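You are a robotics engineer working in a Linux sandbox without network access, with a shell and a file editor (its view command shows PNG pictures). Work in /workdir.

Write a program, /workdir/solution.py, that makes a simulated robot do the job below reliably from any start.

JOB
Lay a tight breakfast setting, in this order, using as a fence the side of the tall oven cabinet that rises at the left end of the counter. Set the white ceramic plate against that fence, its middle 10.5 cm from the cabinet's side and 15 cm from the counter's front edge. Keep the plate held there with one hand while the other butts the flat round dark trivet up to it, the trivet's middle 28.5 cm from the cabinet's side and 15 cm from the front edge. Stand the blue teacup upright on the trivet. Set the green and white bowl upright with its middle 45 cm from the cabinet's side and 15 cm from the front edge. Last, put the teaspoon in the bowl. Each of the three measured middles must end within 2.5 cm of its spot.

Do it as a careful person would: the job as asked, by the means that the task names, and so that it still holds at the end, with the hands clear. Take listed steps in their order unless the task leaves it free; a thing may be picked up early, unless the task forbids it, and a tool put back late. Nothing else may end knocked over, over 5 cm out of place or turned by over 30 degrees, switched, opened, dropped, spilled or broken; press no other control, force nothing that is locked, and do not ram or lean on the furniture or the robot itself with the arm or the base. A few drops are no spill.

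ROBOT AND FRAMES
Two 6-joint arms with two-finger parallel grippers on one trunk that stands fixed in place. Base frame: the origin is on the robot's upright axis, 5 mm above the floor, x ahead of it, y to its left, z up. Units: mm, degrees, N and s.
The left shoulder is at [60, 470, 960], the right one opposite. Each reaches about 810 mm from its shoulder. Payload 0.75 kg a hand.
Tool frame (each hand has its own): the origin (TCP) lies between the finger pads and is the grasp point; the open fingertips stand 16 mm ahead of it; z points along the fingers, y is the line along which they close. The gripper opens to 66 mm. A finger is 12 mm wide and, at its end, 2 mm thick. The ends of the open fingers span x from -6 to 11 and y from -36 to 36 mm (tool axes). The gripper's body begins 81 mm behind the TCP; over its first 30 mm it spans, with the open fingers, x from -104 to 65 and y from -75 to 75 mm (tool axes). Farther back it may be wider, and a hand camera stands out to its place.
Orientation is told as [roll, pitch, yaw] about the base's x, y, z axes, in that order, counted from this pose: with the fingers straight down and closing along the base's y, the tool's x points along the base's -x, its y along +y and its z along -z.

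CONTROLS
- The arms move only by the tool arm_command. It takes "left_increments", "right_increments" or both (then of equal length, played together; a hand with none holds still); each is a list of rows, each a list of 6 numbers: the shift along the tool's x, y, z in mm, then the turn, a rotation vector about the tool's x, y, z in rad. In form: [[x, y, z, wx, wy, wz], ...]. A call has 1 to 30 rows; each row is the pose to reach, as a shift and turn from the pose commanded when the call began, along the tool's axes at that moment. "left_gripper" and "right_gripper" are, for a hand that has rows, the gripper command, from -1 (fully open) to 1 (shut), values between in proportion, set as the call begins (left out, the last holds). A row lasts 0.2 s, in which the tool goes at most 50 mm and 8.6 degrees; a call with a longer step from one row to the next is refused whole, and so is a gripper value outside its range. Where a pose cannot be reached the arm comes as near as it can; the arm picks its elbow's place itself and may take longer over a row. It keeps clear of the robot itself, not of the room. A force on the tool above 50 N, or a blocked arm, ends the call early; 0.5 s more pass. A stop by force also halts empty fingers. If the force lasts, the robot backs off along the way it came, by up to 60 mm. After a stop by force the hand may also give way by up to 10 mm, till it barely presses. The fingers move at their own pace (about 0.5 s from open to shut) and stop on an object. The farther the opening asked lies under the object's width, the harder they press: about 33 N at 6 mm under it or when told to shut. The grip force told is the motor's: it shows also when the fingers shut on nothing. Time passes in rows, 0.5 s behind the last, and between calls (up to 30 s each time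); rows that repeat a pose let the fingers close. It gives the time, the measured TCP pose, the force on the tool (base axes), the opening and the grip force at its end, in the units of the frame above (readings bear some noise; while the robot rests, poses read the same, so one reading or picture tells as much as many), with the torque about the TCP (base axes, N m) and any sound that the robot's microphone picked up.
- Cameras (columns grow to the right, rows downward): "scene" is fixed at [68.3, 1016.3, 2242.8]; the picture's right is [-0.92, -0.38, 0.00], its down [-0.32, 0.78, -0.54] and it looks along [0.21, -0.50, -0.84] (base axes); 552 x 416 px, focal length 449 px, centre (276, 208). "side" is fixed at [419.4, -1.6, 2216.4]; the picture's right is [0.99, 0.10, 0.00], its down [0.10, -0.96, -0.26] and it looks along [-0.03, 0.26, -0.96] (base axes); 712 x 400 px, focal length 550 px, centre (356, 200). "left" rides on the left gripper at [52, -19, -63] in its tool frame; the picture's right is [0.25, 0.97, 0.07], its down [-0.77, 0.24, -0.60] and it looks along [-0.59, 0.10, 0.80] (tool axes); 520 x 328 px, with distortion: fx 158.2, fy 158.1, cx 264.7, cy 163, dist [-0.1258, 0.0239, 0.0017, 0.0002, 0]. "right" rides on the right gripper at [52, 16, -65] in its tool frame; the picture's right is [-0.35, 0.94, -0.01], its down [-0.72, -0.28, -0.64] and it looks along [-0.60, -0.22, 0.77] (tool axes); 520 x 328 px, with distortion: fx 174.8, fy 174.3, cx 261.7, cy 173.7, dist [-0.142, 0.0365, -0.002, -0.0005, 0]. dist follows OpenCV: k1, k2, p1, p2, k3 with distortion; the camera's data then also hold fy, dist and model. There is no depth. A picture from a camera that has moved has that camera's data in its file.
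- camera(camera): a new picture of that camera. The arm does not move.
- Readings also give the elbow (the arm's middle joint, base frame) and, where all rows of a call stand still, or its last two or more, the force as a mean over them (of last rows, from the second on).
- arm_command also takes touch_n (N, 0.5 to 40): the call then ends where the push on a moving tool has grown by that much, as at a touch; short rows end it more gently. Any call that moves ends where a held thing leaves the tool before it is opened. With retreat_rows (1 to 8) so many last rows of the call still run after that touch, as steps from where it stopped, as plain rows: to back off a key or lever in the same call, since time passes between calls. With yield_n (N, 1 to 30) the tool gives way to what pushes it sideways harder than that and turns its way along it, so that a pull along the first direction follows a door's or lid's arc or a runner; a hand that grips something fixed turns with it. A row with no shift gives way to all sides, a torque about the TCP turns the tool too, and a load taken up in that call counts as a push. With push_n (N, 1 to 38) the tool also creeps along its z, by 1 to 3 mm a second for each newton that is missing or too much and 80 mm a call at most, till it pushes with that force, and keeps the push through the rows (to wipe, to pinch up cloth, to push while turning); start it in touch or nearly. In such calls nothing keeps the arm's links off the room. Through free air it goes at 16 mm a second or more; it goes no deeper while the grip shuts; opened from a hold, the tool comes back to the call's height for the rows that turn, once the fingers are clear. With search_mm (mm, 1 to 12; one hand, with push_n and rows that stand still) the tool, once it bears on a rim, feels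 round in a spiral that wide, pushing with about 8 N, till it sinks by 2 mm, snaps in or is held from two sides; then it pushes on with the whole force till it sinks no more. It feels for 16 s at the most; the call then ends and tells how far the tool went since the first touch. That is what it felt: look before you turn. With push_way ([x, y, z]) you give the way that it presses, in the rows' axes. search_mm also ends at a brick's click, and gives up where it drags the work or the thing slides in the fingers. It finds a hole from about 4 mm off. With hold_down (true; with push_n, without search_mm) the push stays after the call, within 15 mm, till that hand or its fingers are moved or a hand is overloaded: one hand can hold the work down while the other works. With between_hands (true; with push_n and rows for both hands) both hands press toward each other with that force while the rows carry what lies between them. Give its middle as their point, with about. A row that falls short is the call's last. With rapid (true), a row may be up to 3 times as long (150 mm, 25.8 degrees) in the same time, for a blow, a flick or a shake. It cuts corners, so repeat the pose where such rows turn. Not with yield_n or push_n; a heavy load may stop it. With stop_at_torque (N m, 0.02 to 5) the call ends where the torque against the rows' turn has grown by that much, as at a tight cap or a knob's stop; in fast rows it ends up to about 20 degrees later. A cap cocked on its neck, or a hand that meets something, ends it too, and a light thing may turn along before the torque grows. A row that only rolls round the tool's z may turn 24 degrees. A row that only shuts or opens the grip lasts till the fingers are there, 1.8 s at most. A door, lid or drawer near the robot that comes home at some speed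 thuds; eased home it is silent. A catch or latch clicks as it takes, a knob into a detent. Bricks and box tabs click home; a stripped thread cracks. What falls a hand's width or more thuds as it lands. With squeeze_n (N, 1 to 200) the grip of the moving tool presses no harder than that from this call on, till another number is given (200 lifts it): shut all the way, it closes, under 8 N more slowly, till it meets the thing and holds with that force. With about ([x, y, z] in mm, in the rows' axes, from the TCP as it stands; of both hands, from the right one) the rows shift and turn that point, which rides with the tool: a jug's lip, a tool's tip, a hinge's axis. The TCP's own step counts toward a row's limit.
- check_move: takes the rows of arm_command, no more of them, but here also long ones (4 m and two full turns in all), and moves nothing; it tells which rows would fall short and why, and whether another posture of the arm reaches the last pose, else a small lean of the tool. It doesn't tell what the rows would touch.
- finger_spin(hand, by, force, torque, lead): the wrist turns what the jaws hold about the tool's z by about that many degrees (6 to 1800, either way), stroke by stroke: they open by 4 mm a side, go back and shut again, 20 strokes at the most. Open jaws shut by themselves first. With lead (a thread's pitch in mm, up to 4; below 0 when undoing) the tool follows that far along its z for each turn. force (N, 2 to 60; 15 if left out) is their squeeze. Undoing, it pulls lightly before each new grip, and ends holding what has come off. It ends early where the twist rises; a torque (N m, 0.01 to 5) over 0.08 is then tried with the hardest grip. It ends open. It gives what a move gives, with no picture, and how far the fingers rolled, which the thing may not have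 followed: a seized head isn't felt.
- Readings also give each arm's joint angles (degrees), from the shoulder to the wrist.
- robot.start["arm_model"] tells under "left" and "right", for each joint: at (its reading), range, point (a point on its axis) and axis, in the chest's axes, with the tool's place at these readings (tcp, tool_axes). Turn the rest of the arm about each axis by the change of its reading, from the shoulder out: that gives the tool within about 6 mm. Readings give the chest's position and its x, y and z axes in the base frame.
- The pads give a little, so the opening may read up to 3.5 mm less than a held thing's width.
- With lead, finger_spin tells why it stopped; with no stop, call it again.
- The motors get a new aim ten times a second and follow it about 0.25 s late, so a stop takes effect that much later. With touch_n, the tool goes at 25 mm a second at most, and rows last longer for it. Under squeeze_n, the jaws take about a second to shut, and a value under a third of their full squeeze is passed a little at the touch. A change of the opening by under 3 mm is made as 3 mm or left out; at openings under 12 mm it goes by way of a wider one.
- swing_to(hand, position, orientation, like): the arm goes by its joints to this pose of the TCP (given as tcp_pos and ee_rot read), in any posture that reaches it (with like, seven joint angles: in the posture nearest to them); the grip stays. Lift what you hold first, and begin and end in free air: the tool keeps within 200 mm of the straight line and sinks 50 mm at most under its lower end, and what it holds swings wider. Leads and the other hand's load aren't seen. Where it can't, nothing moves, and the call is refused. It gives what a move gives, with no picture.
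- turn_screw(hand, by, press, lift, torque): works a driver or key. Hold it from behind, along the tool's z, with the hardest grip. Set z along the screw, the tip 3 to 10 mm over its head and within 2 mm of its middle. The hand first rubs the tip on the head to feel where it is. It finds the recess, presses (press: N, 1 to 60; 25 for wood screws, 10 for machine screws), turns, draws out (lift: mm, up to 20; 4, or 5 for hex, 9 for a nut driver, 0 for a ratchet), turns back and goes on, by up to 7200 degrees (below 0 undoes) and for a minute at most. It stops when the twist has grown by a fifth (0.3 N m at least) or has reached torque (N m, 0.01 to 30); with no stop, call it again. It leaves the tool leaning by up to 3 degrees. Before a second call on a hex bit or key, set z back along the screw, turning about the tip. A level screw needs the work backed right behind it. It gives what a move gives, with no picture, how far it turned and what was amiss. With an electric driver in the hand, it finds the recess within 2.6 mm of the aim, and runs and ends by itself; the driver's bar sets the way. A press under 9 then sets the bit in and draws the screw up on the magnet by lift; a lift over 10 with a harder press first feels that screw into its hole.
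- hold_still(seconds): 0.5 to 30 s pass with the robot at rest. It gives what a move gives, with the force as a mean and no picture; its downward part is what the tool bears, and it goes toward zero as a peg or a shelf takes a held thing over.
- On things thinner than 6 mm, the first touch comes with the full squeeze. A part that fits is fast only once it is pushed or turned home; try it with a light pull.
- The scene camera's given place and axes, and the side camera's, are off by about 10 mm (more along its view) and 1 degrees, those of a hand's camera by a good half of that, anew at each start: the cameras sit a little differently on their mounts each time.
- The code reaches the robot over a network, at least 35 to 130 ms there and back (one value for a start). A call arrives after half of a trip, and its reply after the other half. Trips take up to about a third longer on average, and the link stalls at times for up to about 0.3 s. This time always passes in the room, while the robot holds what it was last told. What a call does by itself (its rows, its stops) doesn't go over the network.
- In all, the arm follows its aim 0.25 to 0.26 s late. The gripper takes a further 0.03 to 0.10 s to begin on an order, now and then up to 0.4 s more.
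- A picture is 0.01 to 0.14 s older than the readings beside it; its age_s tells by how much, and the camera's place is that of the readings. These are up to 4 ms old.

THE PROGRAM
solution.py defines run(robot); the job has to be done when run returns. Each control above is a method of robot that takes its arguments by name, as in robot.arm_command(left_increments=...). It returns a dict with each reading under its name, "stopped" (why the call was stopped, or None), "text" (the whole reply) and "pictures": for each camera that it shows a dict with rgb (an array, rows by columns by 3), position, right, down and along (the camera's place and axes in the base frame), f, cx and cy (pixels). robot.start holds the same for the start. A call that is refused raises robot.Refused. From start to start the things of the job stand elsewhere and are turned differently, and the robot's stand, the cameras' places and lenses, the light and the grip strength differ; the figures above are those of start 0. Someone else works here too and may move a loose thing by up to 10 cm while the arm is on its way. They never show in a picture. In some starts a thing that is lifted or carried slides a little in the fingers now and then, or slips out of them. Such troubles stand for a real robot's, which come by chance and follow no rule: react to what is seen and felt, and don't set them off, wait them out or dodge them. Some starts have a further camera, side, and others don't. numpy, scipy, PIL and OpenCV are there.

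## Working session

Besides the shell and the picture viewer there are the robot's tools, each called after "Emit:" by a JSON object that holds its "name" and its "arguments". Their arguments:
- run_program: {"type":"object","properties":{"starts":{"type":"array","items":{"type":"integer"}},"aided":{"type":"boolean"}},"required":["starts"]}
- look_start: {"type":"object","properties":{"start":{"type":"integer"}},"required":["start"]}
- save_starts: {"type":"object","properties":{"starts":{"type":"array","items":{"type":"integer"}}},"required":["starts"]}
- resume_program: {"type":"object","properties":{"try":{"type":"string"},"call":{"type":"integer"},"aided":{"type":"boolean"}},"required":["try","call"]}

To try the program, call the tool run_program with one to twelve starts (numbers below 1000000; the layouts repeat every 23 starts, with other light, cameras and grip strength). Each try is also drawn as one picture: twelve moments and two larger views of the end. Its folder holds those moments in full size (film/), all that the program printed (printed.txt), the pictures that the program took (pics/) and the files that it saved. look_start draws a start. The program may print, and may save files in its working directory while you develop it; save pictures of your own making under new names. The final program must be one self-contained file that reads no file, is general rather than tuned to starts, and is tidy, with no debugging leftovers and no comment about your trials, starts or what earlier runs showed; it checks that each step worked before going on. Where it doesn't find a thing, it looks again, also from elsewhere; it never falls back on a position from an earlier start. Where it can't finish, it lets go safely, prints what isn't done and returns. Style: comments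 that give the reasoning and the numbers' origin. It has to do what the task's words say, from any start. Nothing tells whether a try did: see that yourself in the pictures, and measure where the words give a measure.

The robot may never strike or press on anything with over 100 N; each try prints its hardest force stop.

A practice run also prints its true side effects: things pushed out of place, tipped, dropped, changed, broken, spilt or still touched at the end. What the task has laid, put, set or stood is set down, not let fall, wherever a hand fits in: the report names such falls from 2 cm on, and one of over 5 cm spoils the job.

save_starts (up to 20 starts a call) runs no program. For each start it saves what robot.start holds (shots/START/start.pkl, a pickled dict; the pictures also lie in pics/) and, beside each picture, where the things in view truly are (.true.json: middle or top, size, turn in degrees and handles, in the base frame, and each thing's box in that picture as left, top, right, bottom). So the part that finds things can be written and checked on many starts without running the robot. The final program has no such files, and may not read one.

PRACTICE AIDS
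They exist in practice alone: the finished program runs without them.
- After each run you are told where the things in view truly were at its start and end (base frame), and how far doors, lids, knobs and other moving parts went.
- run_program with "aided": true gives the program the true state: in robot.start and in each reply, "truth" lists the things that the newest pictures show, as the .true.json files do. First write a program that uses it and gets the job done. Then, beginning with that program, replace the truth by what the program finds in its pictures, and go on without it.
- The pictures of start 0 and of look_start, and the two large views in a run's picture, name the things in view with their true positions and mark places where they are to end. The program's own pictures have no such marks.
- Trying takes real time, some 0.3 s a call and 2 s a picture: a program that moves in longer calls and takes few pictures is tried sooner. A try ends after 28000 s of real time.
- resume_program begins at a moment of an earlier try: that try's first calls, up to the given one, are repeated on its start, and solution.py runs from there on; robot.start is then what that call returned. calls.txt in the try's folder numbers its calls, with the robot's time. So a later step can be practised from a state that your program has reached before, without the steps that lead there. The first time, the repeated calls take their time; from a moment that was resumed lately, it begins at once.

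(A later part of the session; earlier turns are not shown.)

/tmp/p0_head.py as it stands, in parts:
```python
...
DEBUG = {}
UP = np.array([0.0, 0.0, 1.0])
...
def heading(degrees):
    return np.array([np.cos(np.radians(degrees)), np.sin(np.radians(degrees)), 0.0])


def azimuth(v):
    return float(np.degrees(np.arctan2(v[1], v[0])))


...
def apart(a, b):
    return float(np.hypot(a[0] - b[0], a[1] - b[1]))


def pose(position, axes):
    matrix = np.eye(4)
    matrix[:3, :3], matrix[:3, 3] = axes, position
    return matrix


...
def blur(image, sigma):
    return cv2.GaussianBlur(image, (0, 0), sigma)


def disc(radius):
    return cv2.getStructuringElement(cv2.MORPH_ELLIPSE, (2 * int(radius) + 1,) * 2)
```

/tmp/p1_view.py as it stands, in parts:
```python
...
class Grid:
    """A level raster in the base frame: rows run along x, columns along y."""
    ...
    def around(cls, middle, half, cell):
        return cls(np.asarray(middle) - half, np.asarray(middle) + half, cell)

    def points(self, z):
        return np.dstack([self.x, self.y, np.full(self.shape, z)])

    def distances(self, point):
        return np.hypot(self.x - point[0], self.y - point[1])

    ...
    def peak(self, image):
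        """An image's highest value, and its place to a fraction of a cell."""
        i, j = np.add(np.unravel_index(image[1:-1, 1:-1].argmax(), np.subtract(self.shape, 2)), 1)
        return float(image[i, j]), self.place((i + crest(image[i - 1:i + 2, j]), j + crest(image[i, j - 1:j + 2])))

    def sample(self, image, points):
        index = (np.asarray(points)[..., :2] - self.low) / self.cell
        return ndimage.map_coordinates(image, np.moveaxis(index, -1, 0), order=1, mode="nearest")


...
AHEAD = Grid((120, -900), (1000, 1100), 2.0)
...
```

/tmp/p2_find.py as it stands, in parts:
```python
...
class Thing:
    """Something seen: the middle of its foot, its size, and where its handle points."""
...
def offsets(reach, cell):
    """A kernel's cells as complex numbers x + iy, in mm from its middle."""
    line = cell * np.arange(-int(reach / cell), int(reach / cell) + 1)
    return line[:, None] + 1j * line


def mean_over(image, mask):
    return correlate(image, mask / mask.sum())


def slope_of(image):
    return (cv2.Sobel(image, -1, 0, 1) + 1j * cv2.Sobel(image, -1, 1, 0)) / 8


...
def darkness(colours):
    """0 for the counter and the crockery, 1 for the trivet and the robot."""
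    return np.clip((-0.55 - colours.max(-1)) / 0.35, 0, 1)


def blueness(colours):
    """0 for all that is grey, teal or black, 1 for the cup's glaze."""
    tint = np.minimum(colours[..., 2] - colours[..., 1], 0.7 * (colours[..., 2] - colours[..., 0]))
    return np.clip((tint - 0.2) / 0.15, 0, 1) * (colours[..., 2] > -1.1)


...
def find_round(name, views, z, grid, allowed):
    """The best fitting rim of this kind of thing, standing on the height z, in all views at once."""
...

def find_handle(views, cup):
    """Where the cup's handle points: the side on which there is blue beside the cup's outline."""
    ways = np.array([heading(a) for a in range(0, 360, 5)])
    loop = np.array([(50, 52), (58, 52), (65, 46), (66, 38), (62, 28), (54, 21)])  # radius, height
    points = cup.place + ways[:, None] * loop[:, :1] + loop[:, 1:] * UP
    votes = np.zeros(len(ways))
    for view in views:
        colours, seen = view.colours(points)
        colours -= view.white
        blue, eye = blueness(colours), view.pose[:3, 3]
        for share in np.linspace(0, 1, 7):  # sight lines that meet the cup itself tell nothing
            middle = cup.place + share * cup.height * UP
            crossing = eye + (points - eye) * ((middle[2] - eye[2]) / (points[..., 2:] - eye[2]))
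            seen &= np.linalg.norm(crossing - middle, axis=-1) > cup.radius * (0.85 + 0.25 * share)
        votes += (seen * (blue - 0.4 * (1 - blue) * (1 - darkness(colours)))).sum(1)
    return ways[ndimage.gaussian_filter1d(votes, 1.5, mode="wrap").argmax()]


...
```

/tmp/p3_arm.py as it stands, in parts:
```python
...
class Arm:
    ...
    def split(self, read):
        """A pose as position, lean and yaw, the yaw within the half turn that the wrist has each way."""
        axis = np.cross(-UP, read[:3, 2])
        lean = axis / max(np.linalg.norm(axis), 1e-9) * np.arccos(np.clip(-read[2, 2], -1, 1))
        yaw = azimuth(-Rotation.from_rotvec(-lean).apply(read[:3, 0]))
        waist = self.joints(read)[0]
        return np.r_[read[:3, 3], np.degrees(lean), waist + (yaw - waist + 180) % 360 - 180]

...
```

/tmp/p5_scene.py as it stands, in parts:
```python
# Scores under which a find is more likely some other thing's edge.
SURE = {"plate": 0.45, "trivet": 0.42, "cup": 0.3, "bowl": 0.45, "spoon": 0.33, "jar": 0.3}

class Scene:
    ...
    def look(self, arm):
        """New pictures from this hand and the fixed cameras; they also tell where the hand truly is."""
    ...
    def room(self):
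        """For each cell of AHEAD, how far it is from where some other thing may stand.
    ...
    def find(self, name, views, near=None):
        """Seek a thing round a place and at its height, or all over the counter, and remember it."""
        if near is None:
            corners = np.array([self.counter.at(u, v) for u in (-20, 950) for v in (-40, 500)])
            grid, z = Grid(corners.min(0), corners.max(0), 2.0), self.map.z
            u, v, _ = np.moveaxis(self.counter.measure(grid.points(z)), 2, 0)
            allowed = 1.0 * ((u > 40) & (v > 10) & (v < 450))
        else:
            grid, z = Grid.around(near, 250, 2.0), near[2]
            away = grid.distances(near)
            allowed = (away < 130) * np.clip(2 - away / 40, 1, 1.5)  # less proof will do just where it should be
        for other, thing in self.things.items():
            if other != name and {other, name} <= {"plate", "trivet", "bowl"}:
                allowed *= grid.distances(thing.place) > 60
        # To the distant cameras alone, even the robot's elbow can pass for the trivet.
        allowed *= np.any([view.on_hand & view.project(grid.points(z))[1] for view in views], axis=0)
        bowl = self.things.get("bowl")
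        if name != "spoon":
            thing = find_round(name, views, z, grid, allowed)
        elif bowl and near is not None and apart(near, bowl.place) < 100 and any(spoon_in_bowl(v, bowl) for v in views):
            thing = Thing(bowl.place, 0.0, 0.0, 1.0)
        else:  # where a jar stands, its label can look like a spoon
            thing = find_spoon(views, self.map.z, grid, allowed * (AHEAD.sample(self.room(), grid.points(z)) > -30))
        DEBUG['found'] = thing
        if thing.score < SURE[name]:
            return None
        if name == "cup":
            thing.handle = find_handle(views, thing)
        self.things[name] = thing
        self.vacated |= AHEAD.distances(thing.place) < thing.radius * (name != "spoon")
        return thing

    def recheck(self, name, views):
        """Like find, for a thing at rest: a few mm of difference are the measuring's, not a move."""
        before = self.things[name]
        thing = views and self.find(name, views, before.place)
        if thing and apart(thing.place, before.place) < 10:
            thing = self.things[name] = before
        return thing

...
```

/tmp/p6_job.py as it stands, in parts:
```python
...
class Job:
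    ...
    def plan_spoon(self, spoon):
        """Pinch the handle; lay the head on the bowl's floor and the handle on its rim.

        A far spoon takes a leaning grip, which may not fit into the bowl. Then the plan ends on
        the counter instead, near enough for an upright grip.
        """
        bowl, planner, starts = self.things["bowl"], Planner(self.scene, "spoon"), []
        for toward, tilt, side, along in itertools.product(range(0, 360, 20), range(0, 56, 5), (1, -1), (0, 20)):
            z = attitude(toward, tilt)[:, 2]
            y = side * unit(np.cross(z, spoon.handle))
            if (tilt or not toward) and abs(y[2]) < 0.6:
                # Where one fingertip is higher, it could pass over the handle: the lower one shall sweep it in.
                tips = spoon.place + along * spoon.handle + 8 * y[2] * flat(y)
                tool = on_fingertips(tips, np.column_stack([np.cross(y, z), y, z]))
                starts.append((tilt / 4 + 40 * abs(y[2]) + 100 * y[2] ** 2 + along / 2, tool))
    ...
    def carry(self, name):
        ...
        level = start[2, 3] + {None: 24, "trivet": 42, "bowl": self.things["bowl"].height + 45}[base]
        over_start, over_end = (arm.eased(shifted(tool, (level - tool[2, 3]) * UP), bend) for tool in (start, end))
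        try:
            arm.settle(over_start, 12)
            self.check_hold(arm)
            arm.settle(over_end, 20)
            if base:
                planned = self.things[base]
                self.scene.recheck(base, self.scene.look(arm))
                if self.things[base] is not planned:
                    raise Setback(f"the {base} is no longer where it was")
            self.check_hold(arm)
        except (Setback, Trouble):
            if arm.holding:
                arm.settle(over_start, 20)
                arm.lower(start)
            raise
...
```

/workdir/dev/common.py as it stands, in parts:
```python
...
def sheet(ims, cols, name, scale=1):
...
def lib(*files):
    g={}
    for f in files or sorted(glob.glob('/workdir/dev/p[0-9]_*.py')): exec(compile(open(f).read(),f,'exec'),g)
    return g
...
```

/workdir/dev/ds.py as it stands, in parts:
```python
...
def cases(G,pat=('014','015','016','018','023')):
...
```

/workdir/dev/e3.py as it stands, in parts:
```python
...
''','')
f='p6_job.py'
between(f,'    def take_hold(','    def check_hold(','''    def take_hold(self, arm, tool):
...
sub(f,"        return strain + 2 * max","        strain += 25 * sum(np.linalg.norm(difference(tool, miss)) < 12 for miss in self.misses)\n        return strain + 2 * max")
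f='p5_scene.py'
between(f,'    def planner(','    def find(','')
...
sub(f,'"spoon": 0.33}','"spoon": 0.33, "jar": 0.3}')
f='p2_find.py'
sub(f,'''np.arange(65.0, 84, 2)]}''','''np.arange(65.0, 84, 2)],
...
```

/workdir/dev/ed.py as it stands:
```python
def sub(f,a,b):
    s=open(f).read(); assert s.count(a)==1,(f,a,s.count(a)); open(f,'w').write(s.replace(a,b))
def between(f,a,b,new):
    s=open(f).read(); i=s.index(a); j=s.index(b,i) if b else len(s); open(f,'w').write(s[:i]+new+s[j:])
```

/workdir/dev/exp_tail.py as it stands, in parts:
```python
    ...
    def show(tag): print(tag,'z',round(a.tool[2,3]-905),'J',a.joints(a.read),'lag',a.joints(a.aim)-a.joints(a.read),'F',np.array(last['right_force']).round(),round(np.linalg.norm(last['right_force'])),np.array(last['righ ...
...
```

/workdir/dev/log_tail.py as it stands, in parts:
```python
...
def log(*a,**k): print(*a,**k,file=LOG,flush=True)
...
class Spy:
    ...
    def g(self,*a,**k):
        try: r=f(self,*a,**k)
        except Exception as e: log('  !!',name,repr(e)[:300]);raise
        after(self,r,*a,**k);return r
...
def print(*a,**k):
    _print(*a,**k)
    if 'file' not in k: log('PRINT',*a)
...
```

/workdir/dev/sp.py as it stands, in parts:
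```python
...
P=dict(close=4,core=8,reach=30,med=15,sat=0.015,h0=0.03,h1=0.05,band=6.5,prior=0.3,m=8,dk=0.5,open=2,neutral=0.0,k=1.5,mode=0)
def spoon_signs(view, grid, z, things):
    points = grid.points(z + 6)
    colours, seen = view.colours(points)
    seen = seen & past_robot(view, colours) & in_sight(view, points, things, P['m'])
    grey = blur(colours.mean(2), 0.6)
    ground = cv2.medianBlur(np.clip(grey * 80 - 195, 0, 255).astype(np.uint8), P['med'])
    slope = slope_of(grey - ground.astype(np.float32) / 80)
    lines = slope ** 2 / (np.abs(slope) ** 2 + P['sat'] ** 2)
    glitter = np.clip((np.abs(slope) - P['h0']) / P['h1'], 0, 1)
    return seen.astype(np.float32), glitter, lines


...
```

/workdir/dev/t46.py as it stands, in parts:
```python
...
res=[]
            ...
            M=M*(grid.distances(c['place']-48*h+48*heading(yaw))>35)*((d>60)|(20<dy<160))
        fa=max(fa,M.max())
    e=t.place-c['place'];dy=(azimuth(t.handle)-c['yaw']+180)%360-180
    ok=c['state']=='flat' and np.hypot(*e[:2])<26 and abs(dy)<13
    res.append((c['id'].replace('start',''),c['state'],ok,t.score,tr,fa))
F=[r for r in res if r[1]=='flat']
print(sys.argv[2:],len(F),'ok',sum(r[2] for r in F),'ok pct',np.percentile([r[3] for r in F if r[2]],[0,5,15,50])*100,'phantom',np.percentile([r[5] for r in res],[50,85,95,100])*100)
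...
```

```bash
cd /workdir/dev; python3 - <<'E'
from ed import *
sub('t46.py',"        fa=max(fa,M.max())\n","        if M.max()>fa: fa=M.max();ph=(np.r_[grid.peak(M)[1],z],yaw)\n")
sub('t46.py',"    res.append((c['id'].replace('start',''),c['state'],ok,t.score,tr,fa))\n","""    g=Grid.around(ph[0],100,2.0);sg=[(spoon_signs(v,g,z,list(c['things'].values())),v) for v in views]
    s,v=max(sg,key=lambda a:(a[0][0]*a[0][1])[25:75,25:75].sum());im=show(v,g.points(z+6)).astype(np.float32);im[...,2]+=(1-(s[0]>0))*90
    im=cv2.resize(im.clip(0,255).astype(np.uint8),None,fx=2,fy=2);hh=heading(ph[1])[1::-1];cv2.circle(im,tuple((100-48*hh).astype(int).tolist()),22,(255,0,0));cv2.circle(im,tuple((100+70*hh).astype(int).tolist()),3,(255,0,0))
    cv2.putText(im,f"{c['id'].replace('start','')} {fa:.2f}",(2,12),0,0.4,(255,255,0))
    res.append((c['id'].replace('start',''),c['state'],ok,t.score,tr,fa,im))
""")
open('t46.py','a').write("if sys.argv[1]=='v': sheet([r[6] for r in sorted(res,key=lambda r:-r[5])[:28]],7,'o.png')\n")
sub('sp.py',"    return seen.astype","""    if P['dark']:
        wide = cv2.medianBlur(np.clip(grey * 80 - 195, 0, 255).astype(np.uint8), 31)
        off = np.abs((wide + 195.0) / 80 - grey)
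        glitter = (1 - P['dark']) * glitter + P['dark'] * np.clip((off - P['d0']) / P['d1'], 0, 1)
    return seen.astype""")
sub('sp.py',"mode=0)","mode=1,dark=0,d0=0.08,d1=0.2)")
E
export OMP_NUM_THREADS=1 OPENBLAS_NUM_THREADS=1; time (python3 t46.py v h0=0.04 h1=0.08 > a.txt &  python3 t46.py q dark=0.5 > b.txt; wait); cat a.txt b.txt
```

```text
['h0=0.04', 'h1=0.08'] 134 ok 125 ok pct [37.1 50.9 53.5 62. ] phantom [25.5 31.7 34.5 44.5]
  wrong: 016_11:23 0.35/0.00, 016_18:22 0.39/0.34, 016_18:23 0.39/0.34, 016_3:42 0.39/0.22, 016_3:43 0.38/0.16, 016_3:46 0.41/0.24, 016_3:47 0.38/0.17, 016_3:50 0.39/0.16, 018_18:25 0.16/0.00,
  phantoms: 015_5:4 0.44, 023_11:52 0.40, 014_2:4 0.39, 018_18:33 0.37, 023_18:35 0.36, 015_4:4 0.36,
  weak: 016_3:45 0.37, 016_18:21 0.41, 016_3:44 0.45, 023_4:23 0.46, 015_7:26 0.48, 016_4:20 0.49,
['dark=0.5'] 134 ok 123 ok pct [36.8 47.8 52.4 59.1] phantom [27.9 33.7 39.8 47.7]
  wrong: 016_11:23 0.34/0.01, 016_18:21 0.40/0.36, 016_18:22 0.41/0.30, 016_18:23 0.39/0.32, 016_3:42 0.46/0.25, 016_3:43 0.46/0.18, 016_3:44 0.44/0.42, 016_3:46 0.42/0.28, 016_3:47 0.40/0.21, 016_3:50 0.41/0.16, 018_18:25 0.21/0.00,
  phantoms: 023_11:5 0.48, 023_18:34 0.45, 023_18:36 0.44, 016_11:4 0.44, 014_16:20 0.42, 023_18:35 0.42,
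  weak: 016_3:45 0.37, 015_7:26 0.43, 023_4:23 0.45, 015_15:34 0.47, 018_6:25 0.47, 016_3:37 0.48,
real	3m17.135s
user	6m22.993s
sys	0m4.882s
```

View /workdir/dev/o.png

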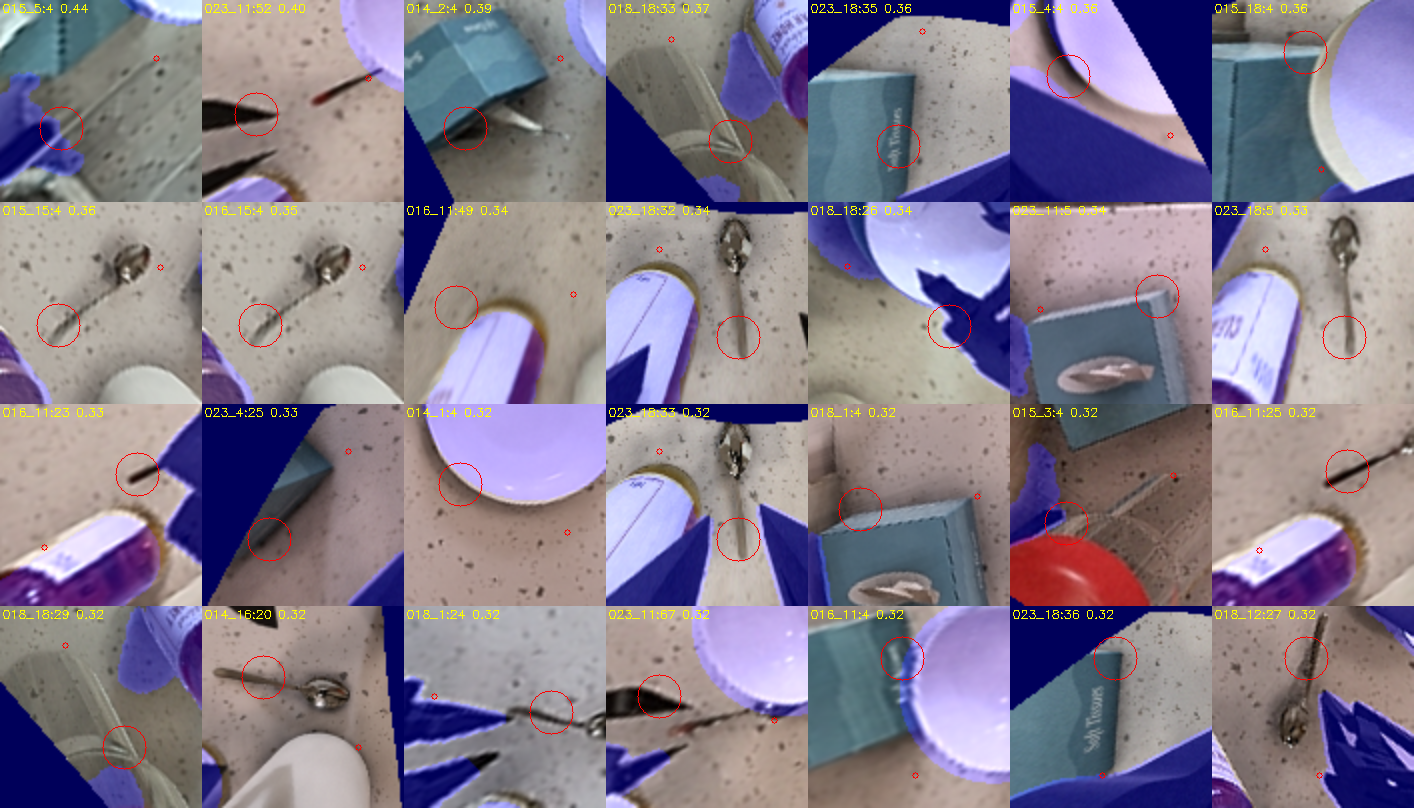

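```bash
cd /workdir/dev; export OMP_NUM_THREADS=1 OPENBLAS_NUM_THREADS=1; time (python3 t46.py q h0=0.04 h1=0.08 m=12 > a.txt &  python3 t46.py q h0=0.05 h1=0.10 m=12 neutral=0.3 > b.txt; wait); cat a.txt b.txt
```

```text
['h0=0.04', 'h1=0.08', 'm=12'] 134 ok 124 ok pct [37.2 51.2 53.7 62.1] phantom [25.  30.6 33.6 44.5]
  wrong: 016_11:23 0.33/0.00, 016_18:22 0.38/0.32, 016_3:42 0.40/0.17, 016_3:43 0.38/0.16, 016_3:44 0.39/0.33, 016_3:45 0.36/0.30, 016_3:46 0.39/0.13, 016_3:47 0.37/0.11, 016_3:50 0.39/0.11, 018_18:25 0.16/0.00,
  phantoms: 015_5:4 0.44, 023_11:52 0.40, 014_2:4 0.40, 018_18:33 0.37, 023_18:35 0.36, 015_18:4 0.36,
  weak: 016_18:23 0.37, 016_18:21 0.39, 023_4:23 0.46, 015_7:26 0.48, 016_4:20 0.48, 018_6:24 0.51,
['h0=0.05', 'h1=0.10', 'm=12', 'neutral=0.3'] 134 ok 131 ok pct [34.5 40.7 51.9 61.1] phantom [28.5 34.8 39.2 44.7]
  wrong: 016_18:22 0.38/0.32, 016_3:46 0.39/0.37, 018_18:25 0.26/0.00,
  phantoms: 015_5:4 0.45, 015_4:4 0.42, 023_11:52 0.41, 016_4:4 0.40, 015_5:23 0.40, 023_18:36 0.40,
  weak: 016_11:23 0.35, 016_18:23 0.37, 016_3:47 0.38, 016_3:50 0.39, 016_18:21 0.39, 016_3:42 0.40,
real	3m57.067s
user	7m3.608s
sys	0m5.251s
```

```bash
cd /workdir/dev; cat > e4.py <<'E'
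from ed import *
s=open('p2_find.py').read()
i=s.index('def find_handle')
s=s[:i]+'''def passing(view, points, middle):
    """How far from middle the sight lines to these points cross its height."""
    eye = view.pose[:3, 3]
    return np.linalg.norm(eye - middle + (points - eye) * (middle[2] - eye[2]) / (points[..., 2:] - eye[2]), axis=-1)


def past_thing(view, points, thing, foot, margin):
    """Where the sight lines miss a thing that narrows downward to this share of its rim."""
    return np.all([passing(view, points, thing.place + share * thing.height * UP)
                   > thing.radius * (foot + (1 - foot) * share) + margin for share in np.linspace(0, 1, 7)], axis=0)


def past_robot(view, colours):
    """Where a view laid on a 2 mm grid doesn't show the robot: black, and wider than the spoon's head."""
    dark = cv2.morphologyEx((darkness(colours - view.white) > 0.5).astype(np.uint8), cv2.MORPH_OPEN, disc(2))
    if not view.on_hand:
        dark = cv2.morphologyEx(dark, cv2.MORPH_CLOSE, disc(4))  # the hand's housing has slots
    robot = ndimage.binary_dilation(cv2.erode(dark, disc(8)), iterations=30, mask=dark)
    return ~ndimage.binary_dilation(robot, disc(2))


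def find_handle(views, cup):
    """Where the cup's handle points: the side on which there is blue beside the cup's outline."""
    ways = np.array([heading(a) for a in range(0, 360, 5)])
    loop = np.array([(50, 52), (58, 52), (65, 46), (66, 38), (62, 28), (54, 21)])  # radius, height
    points = cup.place + ways[:, None] * loop[:, :1] + loop[:, 1:] * UP
    votes = np.zeros(len(ways))
    for view in views:
        colours, seen = view.colours(points)
        colours -= view.white
        blue = blueness(colours)
        seen &= past_thing(view, points, cup, foot=0.75, margin=4)
        votes += (seen * (blue - 0.4 * (1 - blue) * (1 - darkness(colours)))).sum(1)
    return ways[ndimage.gaussian_filter1d(votes, 1.5, mode="wrap").argmax()]


def fine_detail(view, points):
    """Signs of polished steel on a 2 mm grid: where the view shows anything, glitter, and thin lines.

    Taking off a 30 mm median removes shadows and the outlines of larger things.
    """
    colours, seen = view.colours(points)
    grey = blur(colours.mean(2), 0.6)
    coarse = cv2.medianBlur(np.clip(grey * 80 - 195, 0, 255).astype(np.uint8), 15) / np.float32(80)
    slope = slope_of(grey - coarse)
    glitter = np.clip((np.abs(slope) - 0.05) / 0.1, 0, 1)  # harsher than all but a few of the counter's specks
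    return seen & past_robot(view, colours), glitter, slope ** 2 / (np.abs(slope) ** 2 + 0.015 ** 2)


def spoon_in_bowl(view, bowl):
    """Whether the bowl's smooth floor shows the dark reflections of the spoon's head."""
    grid = Grid.around(bowl.place, 120, 2.0)
    points = grid.points(bowl.place[2] + 15)
    colours, seen = view.colours(points)
    seen &= passing(view, points, bowl.place + bowl.height * UP) < bowl.radius - 10
    seen &= ndimage.binary_erosion(past_robot(view, colours), disc(DEBUG.get('er', 5))) & (grid.distances(bowl.place) < 48)
    dark = cv2.morphologyEx(blur(colours.mean(2), 0.6), cv2.MORPH_BLACKHAT, disc(9)) > 0.3
    DEBUG['inb'] = (seen & dark).sum() * grid.cell ** 2, seen.sum() * 4
    return (seen & dark).sum() * grid.cell ** 2 > 600  # the head covers about 1000 square mm


def find_spoon(views, z, grid, allowed, others, expected):
    """The spoon: a glittering oval head with thin lines running on from it, clear of the other things."""
    points, sums = grid.points(z + 6), 0.0
    for view in views:
        seen, glitter, lines = fine_detail(view, points)
        for name, thing in others.items():
            seen &= past_thing(view, points, thing, foot=0.5 if name == "bowl" else 1, margin=12)
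        sums = sums + seen * np.array([seen, glitter, lines])
    shown = sums[0].real + 0.3
    hidden, glitter, lines = 0.3 / shown, sums[1].real / shown, sums[2] / shown

    def rate(length, yaw):
        cells = offsets(length / 2 + 20, grid.cell) * np.exp(-1j * np.radians(yaw)) * 140 / length
        along, across = cells.real, np.abs(cells.imag)  # for a 140 mm spoon, whose head is 44 by 29 mm
        oval, stem = np.hypot((along + 48) / 22, across / 14.5), (along > -20) & (along < 68)
        head = mean_over(glitter, oval < 1) - mean_over(glitter, (oval > 1.3) & (oval < 1.8))
        head += 0.3 * mean_over(hidden, oval < 1) ** 2  # a hidden head speaks neither for nor against
        lengthwise = -(lines * np.exp(-2j * np.radians(yaw))).real
        handle, flanks = (mean_over(lengthwise, stem & band) for band in (across < 6.5, np.abs(across - 18) < 4))
        fit = 2 / (1 / head.clip(1e-3) + 1 / (1.5 * (handle - flanks.clip(0))).clip(1e-3))
        if expected and expected.handle @ heading(yaw) > 0.98:  # less proof will do just as it last lay
            fit *= np.clip(2 - grid.distances(expected.place) / 25, 1, 1.4)
        score, place = grid.peak(allowed * fit)
        return Thing(np.r_[place, z], length / 2, 14.0, score, heading(yaw))

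    rough = max((rate(140, yaw) for yaw in range(0, 360, 6)), key=lambda spoon: spoon.score)
    return max((rate(length, azimuth(rough.handle) + yaw) for length in (130, 140, 150) for yaw in (-2, 0, 2)),
               key=lambda spoon: spoon.score)
'''
open('p2_find.py','w').write(s)
E
python3 e4.py
cat > t48.py <<'E'
from ds import *
G=lib();globals().update(G)
res=[];DEBUG['er']=int(sys.argv[1])
for c in cases(G):
    b=c['things']['bowl']
    if c['state']=='air' or b.place[2]-c['z']>3: continue
    best=(-1,)
    for v in c['views']:
        spoon_in_bowl(v,b)
        if DEBUG['inb'][0]>best[0]: best=(DEBUG['inb'][0],DEBUG['inb'][1],v)
    v=best[2] if c['state']=='flat' else c['views'][0];im=show(v,Grid.around(b.place,100,1.2).points(b.place[2]+15)).copy()
    cv2.putText(im,f"{c['id'].replace('start','')} {best[0]:.0f}",(2,12),0,0.4,(255,255,0))
    res.append((c['state'],c['name'],best[0],im))
N=sorted([r for r in res if r[0]=='flat'],key=lambda r:-r[2]);Y=sorted([r for r in res if r[0]=='bowl' and r[1]=='spoon'],key=lambda r:r[2])
print([int(r[2]) for r in N[:20]]);print([int(r[2]) for r in Y])
sheet([r[3] for r in N[:16]+Y[:16]],8,'o.png')
E
python3 t48.py 5
```

```text
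[792, 760, 636, 568, 532, 524, 512, 492, 468, 468, 456, 456, 452, 440, 440, 436, 416, 400, 392, 384]
[0, 0, 272, 380, 516, 660, 732, 744, 796, 804, 832, 864, 880, 892, 976, 1004, 1016, 1048, 1116, 1204, 1236, 1320, 1328, 1332, 1336, 1388, 1444, 1468, 1480, 1492, 1580, 1612, 1652, 1716, 1728, 1788, 1796, 1812, 1816, 1876, 1920, 2008, 2104, 2272, 2304]
```

View /workdir/dev/o.png

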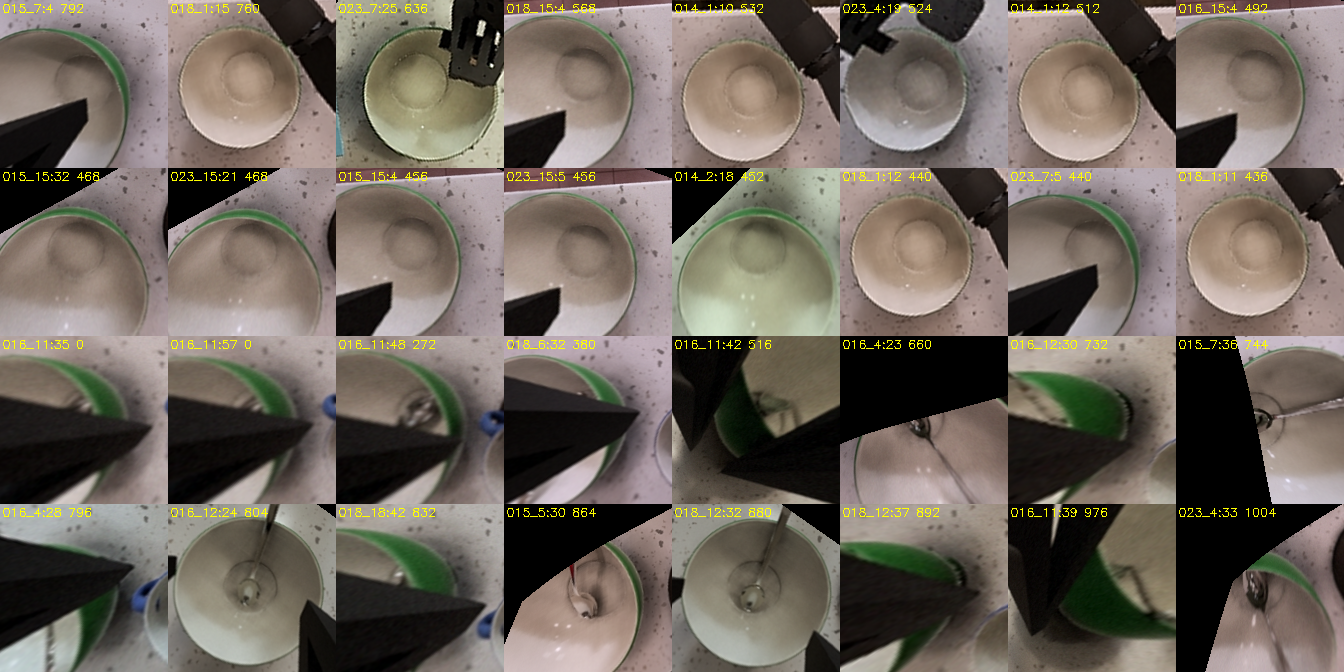

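```bash
cd /workdir/dev; python3 - <<'E'
from ed import *
between('p2_find.py','def spoon_in_bowl','def find_spoon','''def spoon_in_bowl(view, bowl):
    """Whether the bowl's smooth inside shows the spoon's glitter."""
    grid = Grid.around(bowl.place, 130, 2.0)
    points = grid.points(bowl.place[2] + 25)
    seen, glitter, _ = fine_detail(view, points)
    seen = ndimage.binary_erosion(seen, disc(DEBUG['er']))
    seen &= passing(view, points, bowl.place + bowl.height * UP) < bowl.radius - DEBUG.get('rm',14)
    DEBUG['inb'] = (seen * glitter).sum() * grid.cell ** 2, seen.sum() * 4
    return (seen * glitter).sum() * grid.cell ** 2 > 600  # the head covers about 1000 square mm


''')
E
python3 t48.py 4
```

```text
[501, 485, 392, 392, 390, 385, 381, 374, 359, 348, 347, 346, 337, 334, 332, 325, 324, 319, 315, 313]
[0, 0, 251, 755, 855, 962, 1093, 1160, 1166, 1236, 1256, 1280, 1294, 1302, 1317, 1327, 1335, 1384, 1394, 1440, 1451, 1505, 1522, 1531, 1545, 1559, 1608, 1609, 1650, 1650, 1678, 1708, 1758, 1766, 1794, 1829, 1935, 1938, 1944, 1978, 1985, 2017, 2050, 2296, 2368]
```

View /workdir/dev/o.png

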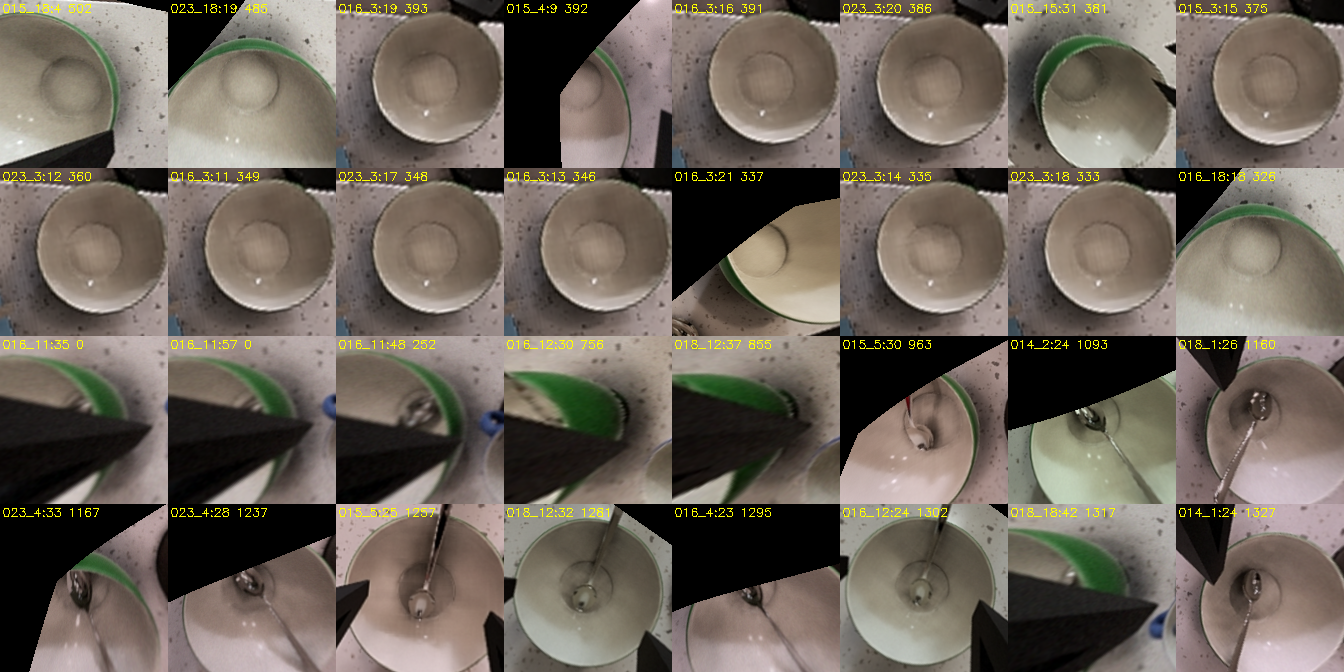

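```bash
cd /workdir/dev; python3 - <<'E'
from ed import *
between('p2_find.py','    seen = ndimage.binary_erosion(seen, disc(DEBUG','def find_spoon','''    seen = ndimage.binary_erosion(seen, disc(4))
    seen &= passing(view, points, bowl.place + bowl.height * UP) < bowl.radius - 14
    return (seen * glitter).sum() * grid.cell ** 2 > 700  # square mm; the head alone covers about 1000


''')
between('p5_scene.py','            away = grid.distances(near)','        for other, thing in','''            allowed = 1.0 * (grid.distances(near) < 130)
''')
between('p5_scene.py','        bowl = self.things.get("bowl")','        DEBUG','''        bowl = self.things.get("bowl")
        if name != "spoon":
            if near is not None:  # less proof will do just where it should be
                allowed *= np.clip(2 - grid.distances(near) / 40, 1, 1.5)
            thing = find_round(name, views, z, grid, allowed)
        elif bowl and near is not None and apart(near, bowl.place) < 100 and any(spoon_in_bowl(v, bowl) for v in views):
            thing = Thing(bowl.place, 0.0, 0.0, 1.0)
        else:
            allowed *= AHEAD.sample(self.room(), grid.points(z)) > -30  # print on a box can look like a spoon
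            thing = find_spoon(views, self.map.z, grid, allowed, others, self.things.get(name))
''')
sub('p5_scene.py','''        for other, thing in self.things.items():
            if other != name and {other, name}''','''        others = {other: thing for other, thing in self.things.items() if other != name}
        for other, thing in others.items():
            if {other, name}''')
sub('p2_find.py',"if expected and expected.handle @","if expected and expected.radius and expected.handle @")
sub('p5_scene.py','"spoon": 0.33','"spoon": 0.45')
sub('p5_scene.py','def recheck(self, name, views):','def recheck(self, name, views, slack=10):')
sub('p5_scene.py','before.place) < 10:','before.place) < slack:')
sub('p6_job.py','self.scene.recheck(base, self.scene.look(arm))','self.scene.recheck(base, self.scene.look(arm), slack=22)  # the load hides much of it')
sub('p6_job.py','''        bowl, planner, starts = self.things["bowl"]''','''        if spoon.handle is None:
            return None
        bowl, planner, starts = self.things["bowl"]''')
E
cat > t49.py <<'E'
import re,glob,numpy as np
for f in sorted(glob.glob('/workdir/runs/018*/log.txt')+glob.glob('/workdir/runs/02[3-9]*/log.txt')+glob.glob('/workdir/runs/03*/log.txt')):
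    L=open(f).read().split('\n');seq=[];plan=''
    for l in L:
        if l.startswith('  plan'): plan=l
        m=re.match(r'\s+#\d+ mv (.) \[(.*?)\] miss \[(.*?)\]',l)
        if m:
            g=np.array(m[2].split(),float);e=np.array(m[3].split(),float)
            if g[2]<27 and ' o 6' in l: seq.append((m[1],g,e))
        if 'find trivet' in l:
            if len(seq)>2:
                a=[np.array(x.replace(',',' ').split(),float) for x in re.findall(r'array\(\[(.*?)\]\)',plan)]
                t=np.array(re.search(r'\[(.*?)\]',l)[1].split(),float)
                print(f[14:25],seq[0][0],'lean %.0f>%.0f'%(np.hypot(*a[1][:2]),np.hypot(*a[3][:2])),'goal z',[int(s[1][2]) for s in seq],'zmiss',[round(s[2][2]) for s in seq],'lead %.0f'%np.hypot(*(t-seq[-1][1])[:2]))
            seq=[]
E
python3 t49.py
```

```text
018_start1/ r lean 0>50 goal z [14, 19, 19, 19, 19, 19, 18] zmiss [3, -2, -1, -1, -2, 2, 6] lead 73
018_start12 r lean 0>0 goal z [14, 20, 20, 20, 20, 20, 20] zmiss [4, 0, 0, 0, 0, 1, 1] lead 65
018_start15 r lean 15>25 goal z [15, 20, 20, 20, 20, 20, 20] zmiss [3, -2, 1, 0, 0, 0, 0] lead 79
018_start18 r lean 0>40 goal z [14, 20, 20, 20, 20, 20, 20] zmiss [4, 0, -1, -1, -1, -1, -1] lead 75
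018_start6/ r lean 0>50 goal z [14, 20, 20, 20, 19, 19, 19] zmiss [4, -2, -1, 0, -1, -1, 2] lead 74
018_start8/ r lean 5>50 goal z [14, 19, 19, 19, 18, 18, 18] zmiss [3, 2, 2, -1, -2, 0, 2] lead 75
023_start11 r lean 20>40 goal z [15, 21, 20, 20, 20, 20] zmiss [4, -1, -1, 2, 4, 8] lead 59
023_start11 r lean 35>40 goal z [15, 20, 20] zmiss [4, 0, 4] lead 69
023_start11 r lean 35>45 goal z [15, 20, 19] zmiss [4, -1, -2] lead 80
023_start11 r lean 35>50 goal z [15, 20, 18] zmiss [3, -1, 3] lead 92
023_start11 r lean 35>40 goal z [15, 20, 19] zmiss [3, -1, -1] lead 89
023_start11 r lean 35>50 goal z [15, 20, 18] zmiss [4, -1, 2] lead 92
023_start11 r lean 36>40 goal z [15, 20, 19] zmiss [3, 0, -1] lead 89
023_start15 r lean 15>25 goal z [15, 21, 21, 21, 21, 21, 21] zmiss [4, -2, 1, 0, -1, -1, -1] lead 78
023_start18 r lean 0>40 goal z [14, 20, 20, 20, 20, 20, 20] zmiss [4, -2, -1, -1, -1, -1, 0] lead 77
023_start3/ r lean 0>15 goal z [14, 17, 18, 18, 18, 18, 18] zmiss [1, -2, 0, 0, 0, 0, 0] lead 71
023_start4/ r lean 10>30 goal z [15, 21, 21, 21, 21, 21, 21] zmiss [4, 1, 2, 2, 0, -1, 0] lead 76
023_start7/ r lean 0>50 goal z [14, 19, 19, 18, 18, 18, 18] zmiss [3, 2, 0, 0, 3, 7, 8] lead 61
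023_start7/ r lean 45>50 goal z [14, 18, 18] zmiss [3, 0, 3] lead 79
```

```bash
cd /workdir/runs; awk '/#150 /,/#300 /' 023_start11/log.txt | grep -v "locate s\|grip\| 165\.\]\|find plate" | cut -c1-130 | head -75
```

```text
   #150 mv r [400. 131.  65.] miss [-1.9 -1.1  0.3 -0.6  0.4  0.1] J [ 43  35   0  64  36  49 -56] o 65.9 sag [-0.   0.2  0.1]
  locate right 271 [ 1.2 -2.5 -2.3  0.1  1.  -0. ]
  plan 25 right (array([381., 137.,  17.]), array([35., -4.,  0., 83.])) (array([351., 138.,  16.]), array([45., -6.,  0., 83.]))
   #155 mv r [432. 129.  90.] miss [ 0.3 -1.7  1.1  0.1  0.1  0.1] J [ 42  34   0  58  24  62 -47] o 65.9 sag [-0.1  0.3  0.2]
  locate right 307 [ 1.6 -2.9 -1.7  0.1  0.9 -0.2]
  find trivet OK 1.21 r72.0 [296. 151.   0.]  TRUE [292. 153.] z[-1. 11.] tilt 0 yaw -98.0
  plan 24 right (array([382., 139.,  17.]), array([35., -4.,  0., 84.])) (array([351., 139.,  16.]), array([45., -5.,  0., 84.]))
   #161 mv r [408. 135.  53.] miss [-1.7 -1.6 -2.9 -0.5  0.5  0.1] J [ 44  40   0  54  24  60 -48] o 65.9 sag [0.1 0.4 0.1]
   #162 mv r [408. 135.  53.] miss [-0.4  0.1  0.1 -0.3  0.  -0. ] J [ 44  40   0  54  24  60 -47] o 65.9 sag [ 0.1  0.4 -0. ]
  locate right 254 [ 1.4 -2.4 -1.9  0.1  0.9 -0.2]
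  find trivet OK 1.06 r72.0 [296. 150.   0.]  TRUE [292. 153.] z[-1. 11.] tilt 0 yaw -98.0
   #167 mv r [382. 138.  15.] miss [ 0.6 -2.1  3.5 -0.  -0.3  0.1] J [ 46  46   0  50  24  57 -47] o 65.9 sag [0.  0.3 0.2]
   #168 mv r [382. 138.  20.] miss [ 0.  -0.8 -1.2 -0.3  0.2  0.1] J [ 46  47   0  48  24  58 -46] o 65.9 sag [0.  0.3 0.2]
   #169 mv r [371. 136.  19.] miss [ 0.1 -2.3 -2.1 -0.8  0.2 -0.1] J [ 45  44   0  58  36  46 -57] o 65.9 sag [0.  0.3 0.2]
  locate right 75 [ 1.1 -2.3 -1.9  0.4  0.9 -0.1]
  find trivet OK 0.94 r75.0 [292. 150.   0.]  TRUE [292. 152.] z[-1. 11.] tilt 0 yaw -98.0
   #174 mv r [352. 137.  17.] miss [ 3.3 -2.8  5.2  0.4 -0.6 -0.1] J [ 46  47   0  52  34  48 -54] o 65.9 sag [0.  0.3 0.2]
   #175 mv r [350. 133.  17.] miss [ 6.5 -5.5  5.1  0.1 -0.7 -0.2] J [ 46  47   0  52  33  48 -53] o 65.9 sag [0.  0.3 0.2]
   #176 mv r [363. 139.  35.] miss [-0.7 -1.2 -0.6 -0.2  0.2  0. ] J [ 46  44   0  54  34  49 -53] o 65.9 sag [0.  0.3 0.2]
   #178 mv r [385. 135.  73.] miss [-0.4  1.3 -1.7 -0.  -0.1  0.2] J [ 44  39   0  56  33  52 -53] o 65.9 sag [ 0.   0.5 -0.1]
   #179 mv r [433. 128. 121.] miss [ 0.  -1.1 -1.3 -0.1 -0.1 -0.1] J [ 41  29   0  65  34  56 -55] o 65.9 sag [-0.   0.3  0. ]
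  locate right 280 [ 1.8 -2.8 -2.4  0.1  0.9 -0.1]
  find trivet OK 1.20 r72.0 [283. 151.   0.]  TRUE [280. 153.] z[-1. 11.] tilt 0 yaw -97.0
  plan 28 right (array([373., 147.,  16.]), array([45., -1.,  0., 89.])) (array([349., 134.,  16.]), array([39., -7.,  0., 80.]))
   #185 mv r [393. 125.  70.] miss [-1.1 -1.2 -0.8 -0.1  0.1  0.5] J [ 46  36   0  60  27  52 -46] o 65.9 sag [-0.   0.4 -0.3]
  locate right 295 [ 1.3 -2.6 -1.8  0.3  1.  -0.1]
  plan 28 right (array([369., 134.,  17.]), array([34., -6.,  0., 80.])) (array([349., 134.,  16.]), array([39., -7.,  0., 80.]))
   #190 mv r [419. 123.  90.] miss [ 0.6  1.2  1.6  0.5 -0.6  0.2] J [ 45  34   0  58  22  59 -42] o 65.9 sag [ 0.1  0.5 -0.6]
  locate right 299 [ 1.6 -2.6 -1.9  0.2  0.9 -0.2]
  find trivet OK 1.18 r72.0 [283. 152.   0.]  TRUE [280. 153.] z[-1. 11.] tilt 0 yaw -97.0
  plan 29 right (array([369., 136.,  17.]), array([35., -5.,  0., 81.])) (array([353., 148.,  15.]), array([50.,  0., -0., 90.]))
   #196 mv r [394. 131.  53.] miss [ 0.5  0.1  1.6 -0.  -0.2  0.1] J [ 46  41   0  52  22  59 -43] o 65.9 sag [ 0.   0.6 -0.7]
  locate right 259 [ 1.4 -2.7 -1.8  0.2  0.9 -0.2]
  find trivet OK 1.06 r72.0 [283. 151.   0.]  TRUE [280. 153.] z[-1. 11.] tilt 0 yaw -97.0
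   #201 mv r [369. 136.  15.] miss [ 1.1  0.2  3.4  0.1 -0.3  0.2] J [ 47  48   0  46  22  57 -42] o 65.9 sag [ 0.   0.6 -0.6]
   #202 mv r [369. 136.  20.] miss [ 0.5  0.9 -0.6  0.1 -0.1  0.1] J [ 47  48   0  45  22  58 -42] o 65.9 sag [ 0.   0.6 -0.6]
   #203 mv r [373. 148.  18.] miss [ 1.2 -0.2  2.6  0.1 -0.3  0.1] J [ 42  47   0  54  47  51 -71] o 65.9 sag [ 0.   0.6 -0.6]
  locate right 83 [ 1.  -2.  -2.3  0.2  0.9  0. ]
  find trivet OK 0.98 r75.0 [281. 151.   0.]  TRUE [280. 153.] z[-1. 11.] tilt 0 yaw -97.0
   #208 mv r [362. 148.  21.] miss [ 0.5 -0.6 -0.3  0.  -0.1  0.1] J [ 43  49   0  51  46  51 -69] o 65.9 sag [ 0.   0.6 -0.6]
   #209 mv r [371. 148.  32.] miss [ 0.6  1.4 -1.1  0.1 -0.3 -0. ] J [ 42  47   0  52  45  52 -69] o 65.9 sag [ 0.   0.6 -0.6]
   #211 mv r [393. 149.  68.] miss [ 1.6  0.9  1.1  0.3 -0.1  0.2] J [ 40  42   0  55  45  55 -69] o 65.9 sag [-0.   0.5 -0.4]
   #212 mv r [446. 149. 114.] miss [-0.  -1.3  0.5  0.1  0.  -0.2] J [ 35  32   0  63  46  59 -72] o 65.9 sag [0.1 0.2 0.1]
  locate right 293 [ 1.9 -2.2 -2.6 -0.1  1.   0.1]
  find trivet OK 1.19 r72.0 [284. 151.   0.]  TRUE [280. 153.] z[-1. 11.] tilt 0 yaw -97.0
  plan 28 right (array([372., 145.,  16.]), array([40., -2.,  0., 88.])) (array([349., 133.,  16.]), array([39., -8.,  0., 79.]))
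   #220 mv r [393. 123.  70.] miss [-1.3 -0.7 -0.  -0.3  0.1  0.2] J [ 46  35   0  61  26  51 -44] o 65.9 sag [ 0.1  0.4 -0.1]
  locate right 301 [ 1.4 -2.6 -1.9  0.2  0.9 -0.1]
  plan 27 right (array([369., 132.,  17.]), array([34., -7.,  0., 79.])) (array([349., 133.,  16.]), array([39., -8.,  0., 79.]))
   #225 mv r [419. 121.  90.] miss [-1.4  2.2  0.4  0.   0.1  0.4] J [ 45  33   0  59  21  59 -41] o 65.9 sag [ 0.1  0.4 -0.2]
  locate right 306 [ 1.5 -2.9 -1.7  0.1  0.9 -0.2]
  find trivet OK 1.17 r72.0 [283. 151.   0.]  TRUE [280. 153.] z[-1. 11.] tilt 0 yaw -97.0
  plan 27 right (array([369., 133.,  17.]), array([34., -6.,  0., 80.])) (array([349., 134.,  16.]), array([39., -7.,  0., 80.]))
   #231 mv r [394. 128.  53.] miss [-0.3 -3.  -1.1 -0.4  0.3 -0.2] J [ 46  40   0  55  21  57 -41] o 65.9 sag [0.  0.3 0.2]
   #232 mv r [394. 128.  53.] miss [ 0.3  0.8 -0.2 -0.  -0.  -0. ] J [ 46  40   0  54  21  57 -41] o 65.9 sag [ 0.1  0.5 -0.2]
  locate right 257 [ 1.4 -2.8 -1.6  0.3  0.9 -0.2]
  find trivet OK 1.06 r72.0 [283. 151.   0.]  TRUE [280. 153.] z[-1. 11.] tilt 0 yaw -97.0
   #237 mv r [368. 133.  15.] miss [ 0.3 -0.9  3.3  0.  -0.1  0.4] J [ 48  47   0  48  21  56 -40] o 65.9 sag [ 0.1  0.4 -0. ]
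   #238 mv r [368. 133.  20.] miss [ 0.1  0.5 -1.2 -0.1  0.1  0.4] J [ 48  48   0  47  21  57 -40] o 65.9 sag [ 0.1  0.4 -0. ]
   #239 mv r [369. 130.  19.] miss [-1.7 -1.  -0.8 -0.3  0.3  0.4] J [ 47  43   0  57  27  48 -46] o 65.9 sag [ 0.1  0.4 -0. ]
  locate right 86 [ 1.3 -2.6 -1.7  0.   0.9 -0.1]
  find trivet OK 0.97 r72.0 [283. 151.   0.]  TRUE [280. 153.] z[-1. 11.] tilt 0 yaw -97.0
   #244 mv r [359. 127.  19.] miss [-0.1  0.1  0.7  0.1 -0.2  0.1] J [ 48  45   0  53  26  49 -44] o 65.9 sag [ 0.1  0.4 -0. ]
   #245 mv r [366. 125.  32.] miss [-1.2 -0.7 -1.4 -0.3  0.2  0.1] J [ 48  43   0  56  26  50 -44] o 65.9 sag [ 0.1  0.4 -0. ]
   #247 mv r [385. 120.  72.] miss [-0.8  0.8 -0.5 -0.  -0.2  0.3] J [ 47  37   0  57  25  53 -44] o 65.9 sag [ 0.   0.4 -0.2]
   #248 mv r [428. 111. 125.] miss [ 0.6  0.1 -0.1  0.3 -0.2 -0.3] J [ 44  28   0  64  26  57 -45] o 65.9 sag [-0.   0.4 -0.2]
  locate right 315 [ 1.4 -2.8 -1.9  0.1  0.9 -0.2]
  find trivet OK 1.19 r72.0 [283. 151.   0.]  TRUE [280. 153.] z[-1. 11.] tilt 0 yaw -97.0
  plan 28 right (array([368., 134.,  17.]), array([34., -6.,  0., 80.])) (array([349., 134.,  16.]), array([39., -7.,  0., 80.]))
   #254 mv r [393. 125.  70.] miss [ 0.7 -0.9  0.5 -0.2 -0.3  0.3] J [ 46  36   0  59  26  52 -45] o 65.9 sag [-0.   0.5 -0.4]
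  locate right 300 [ 1.1 -2.8 -1.8  0.2  0.9 -0.1]
  plan 28 right (array([368., 134.,  17.]), array([34., -6.,  0., 80.])) (array([349., 134.,  16.]), array([39., -7.,  0., 80.]))
   #259 mv r [419. 123.  90.] miss [ 0.9  1.8  2.2  0.3 -0.3  0.1] J [ 45  34   0  57  22  60 -42] o 65.9 sag [ 0.   0.5 -0.4]
  locate right 307 [ 1.3 -2.8 -1.7  0.2  0.9 -0.2]
  find trivet OK 1.18 r72.0 [283. 152.   0.]  TRUE [280. 153.] z[-1. 11.] tilt 0 yaw -97.0
```

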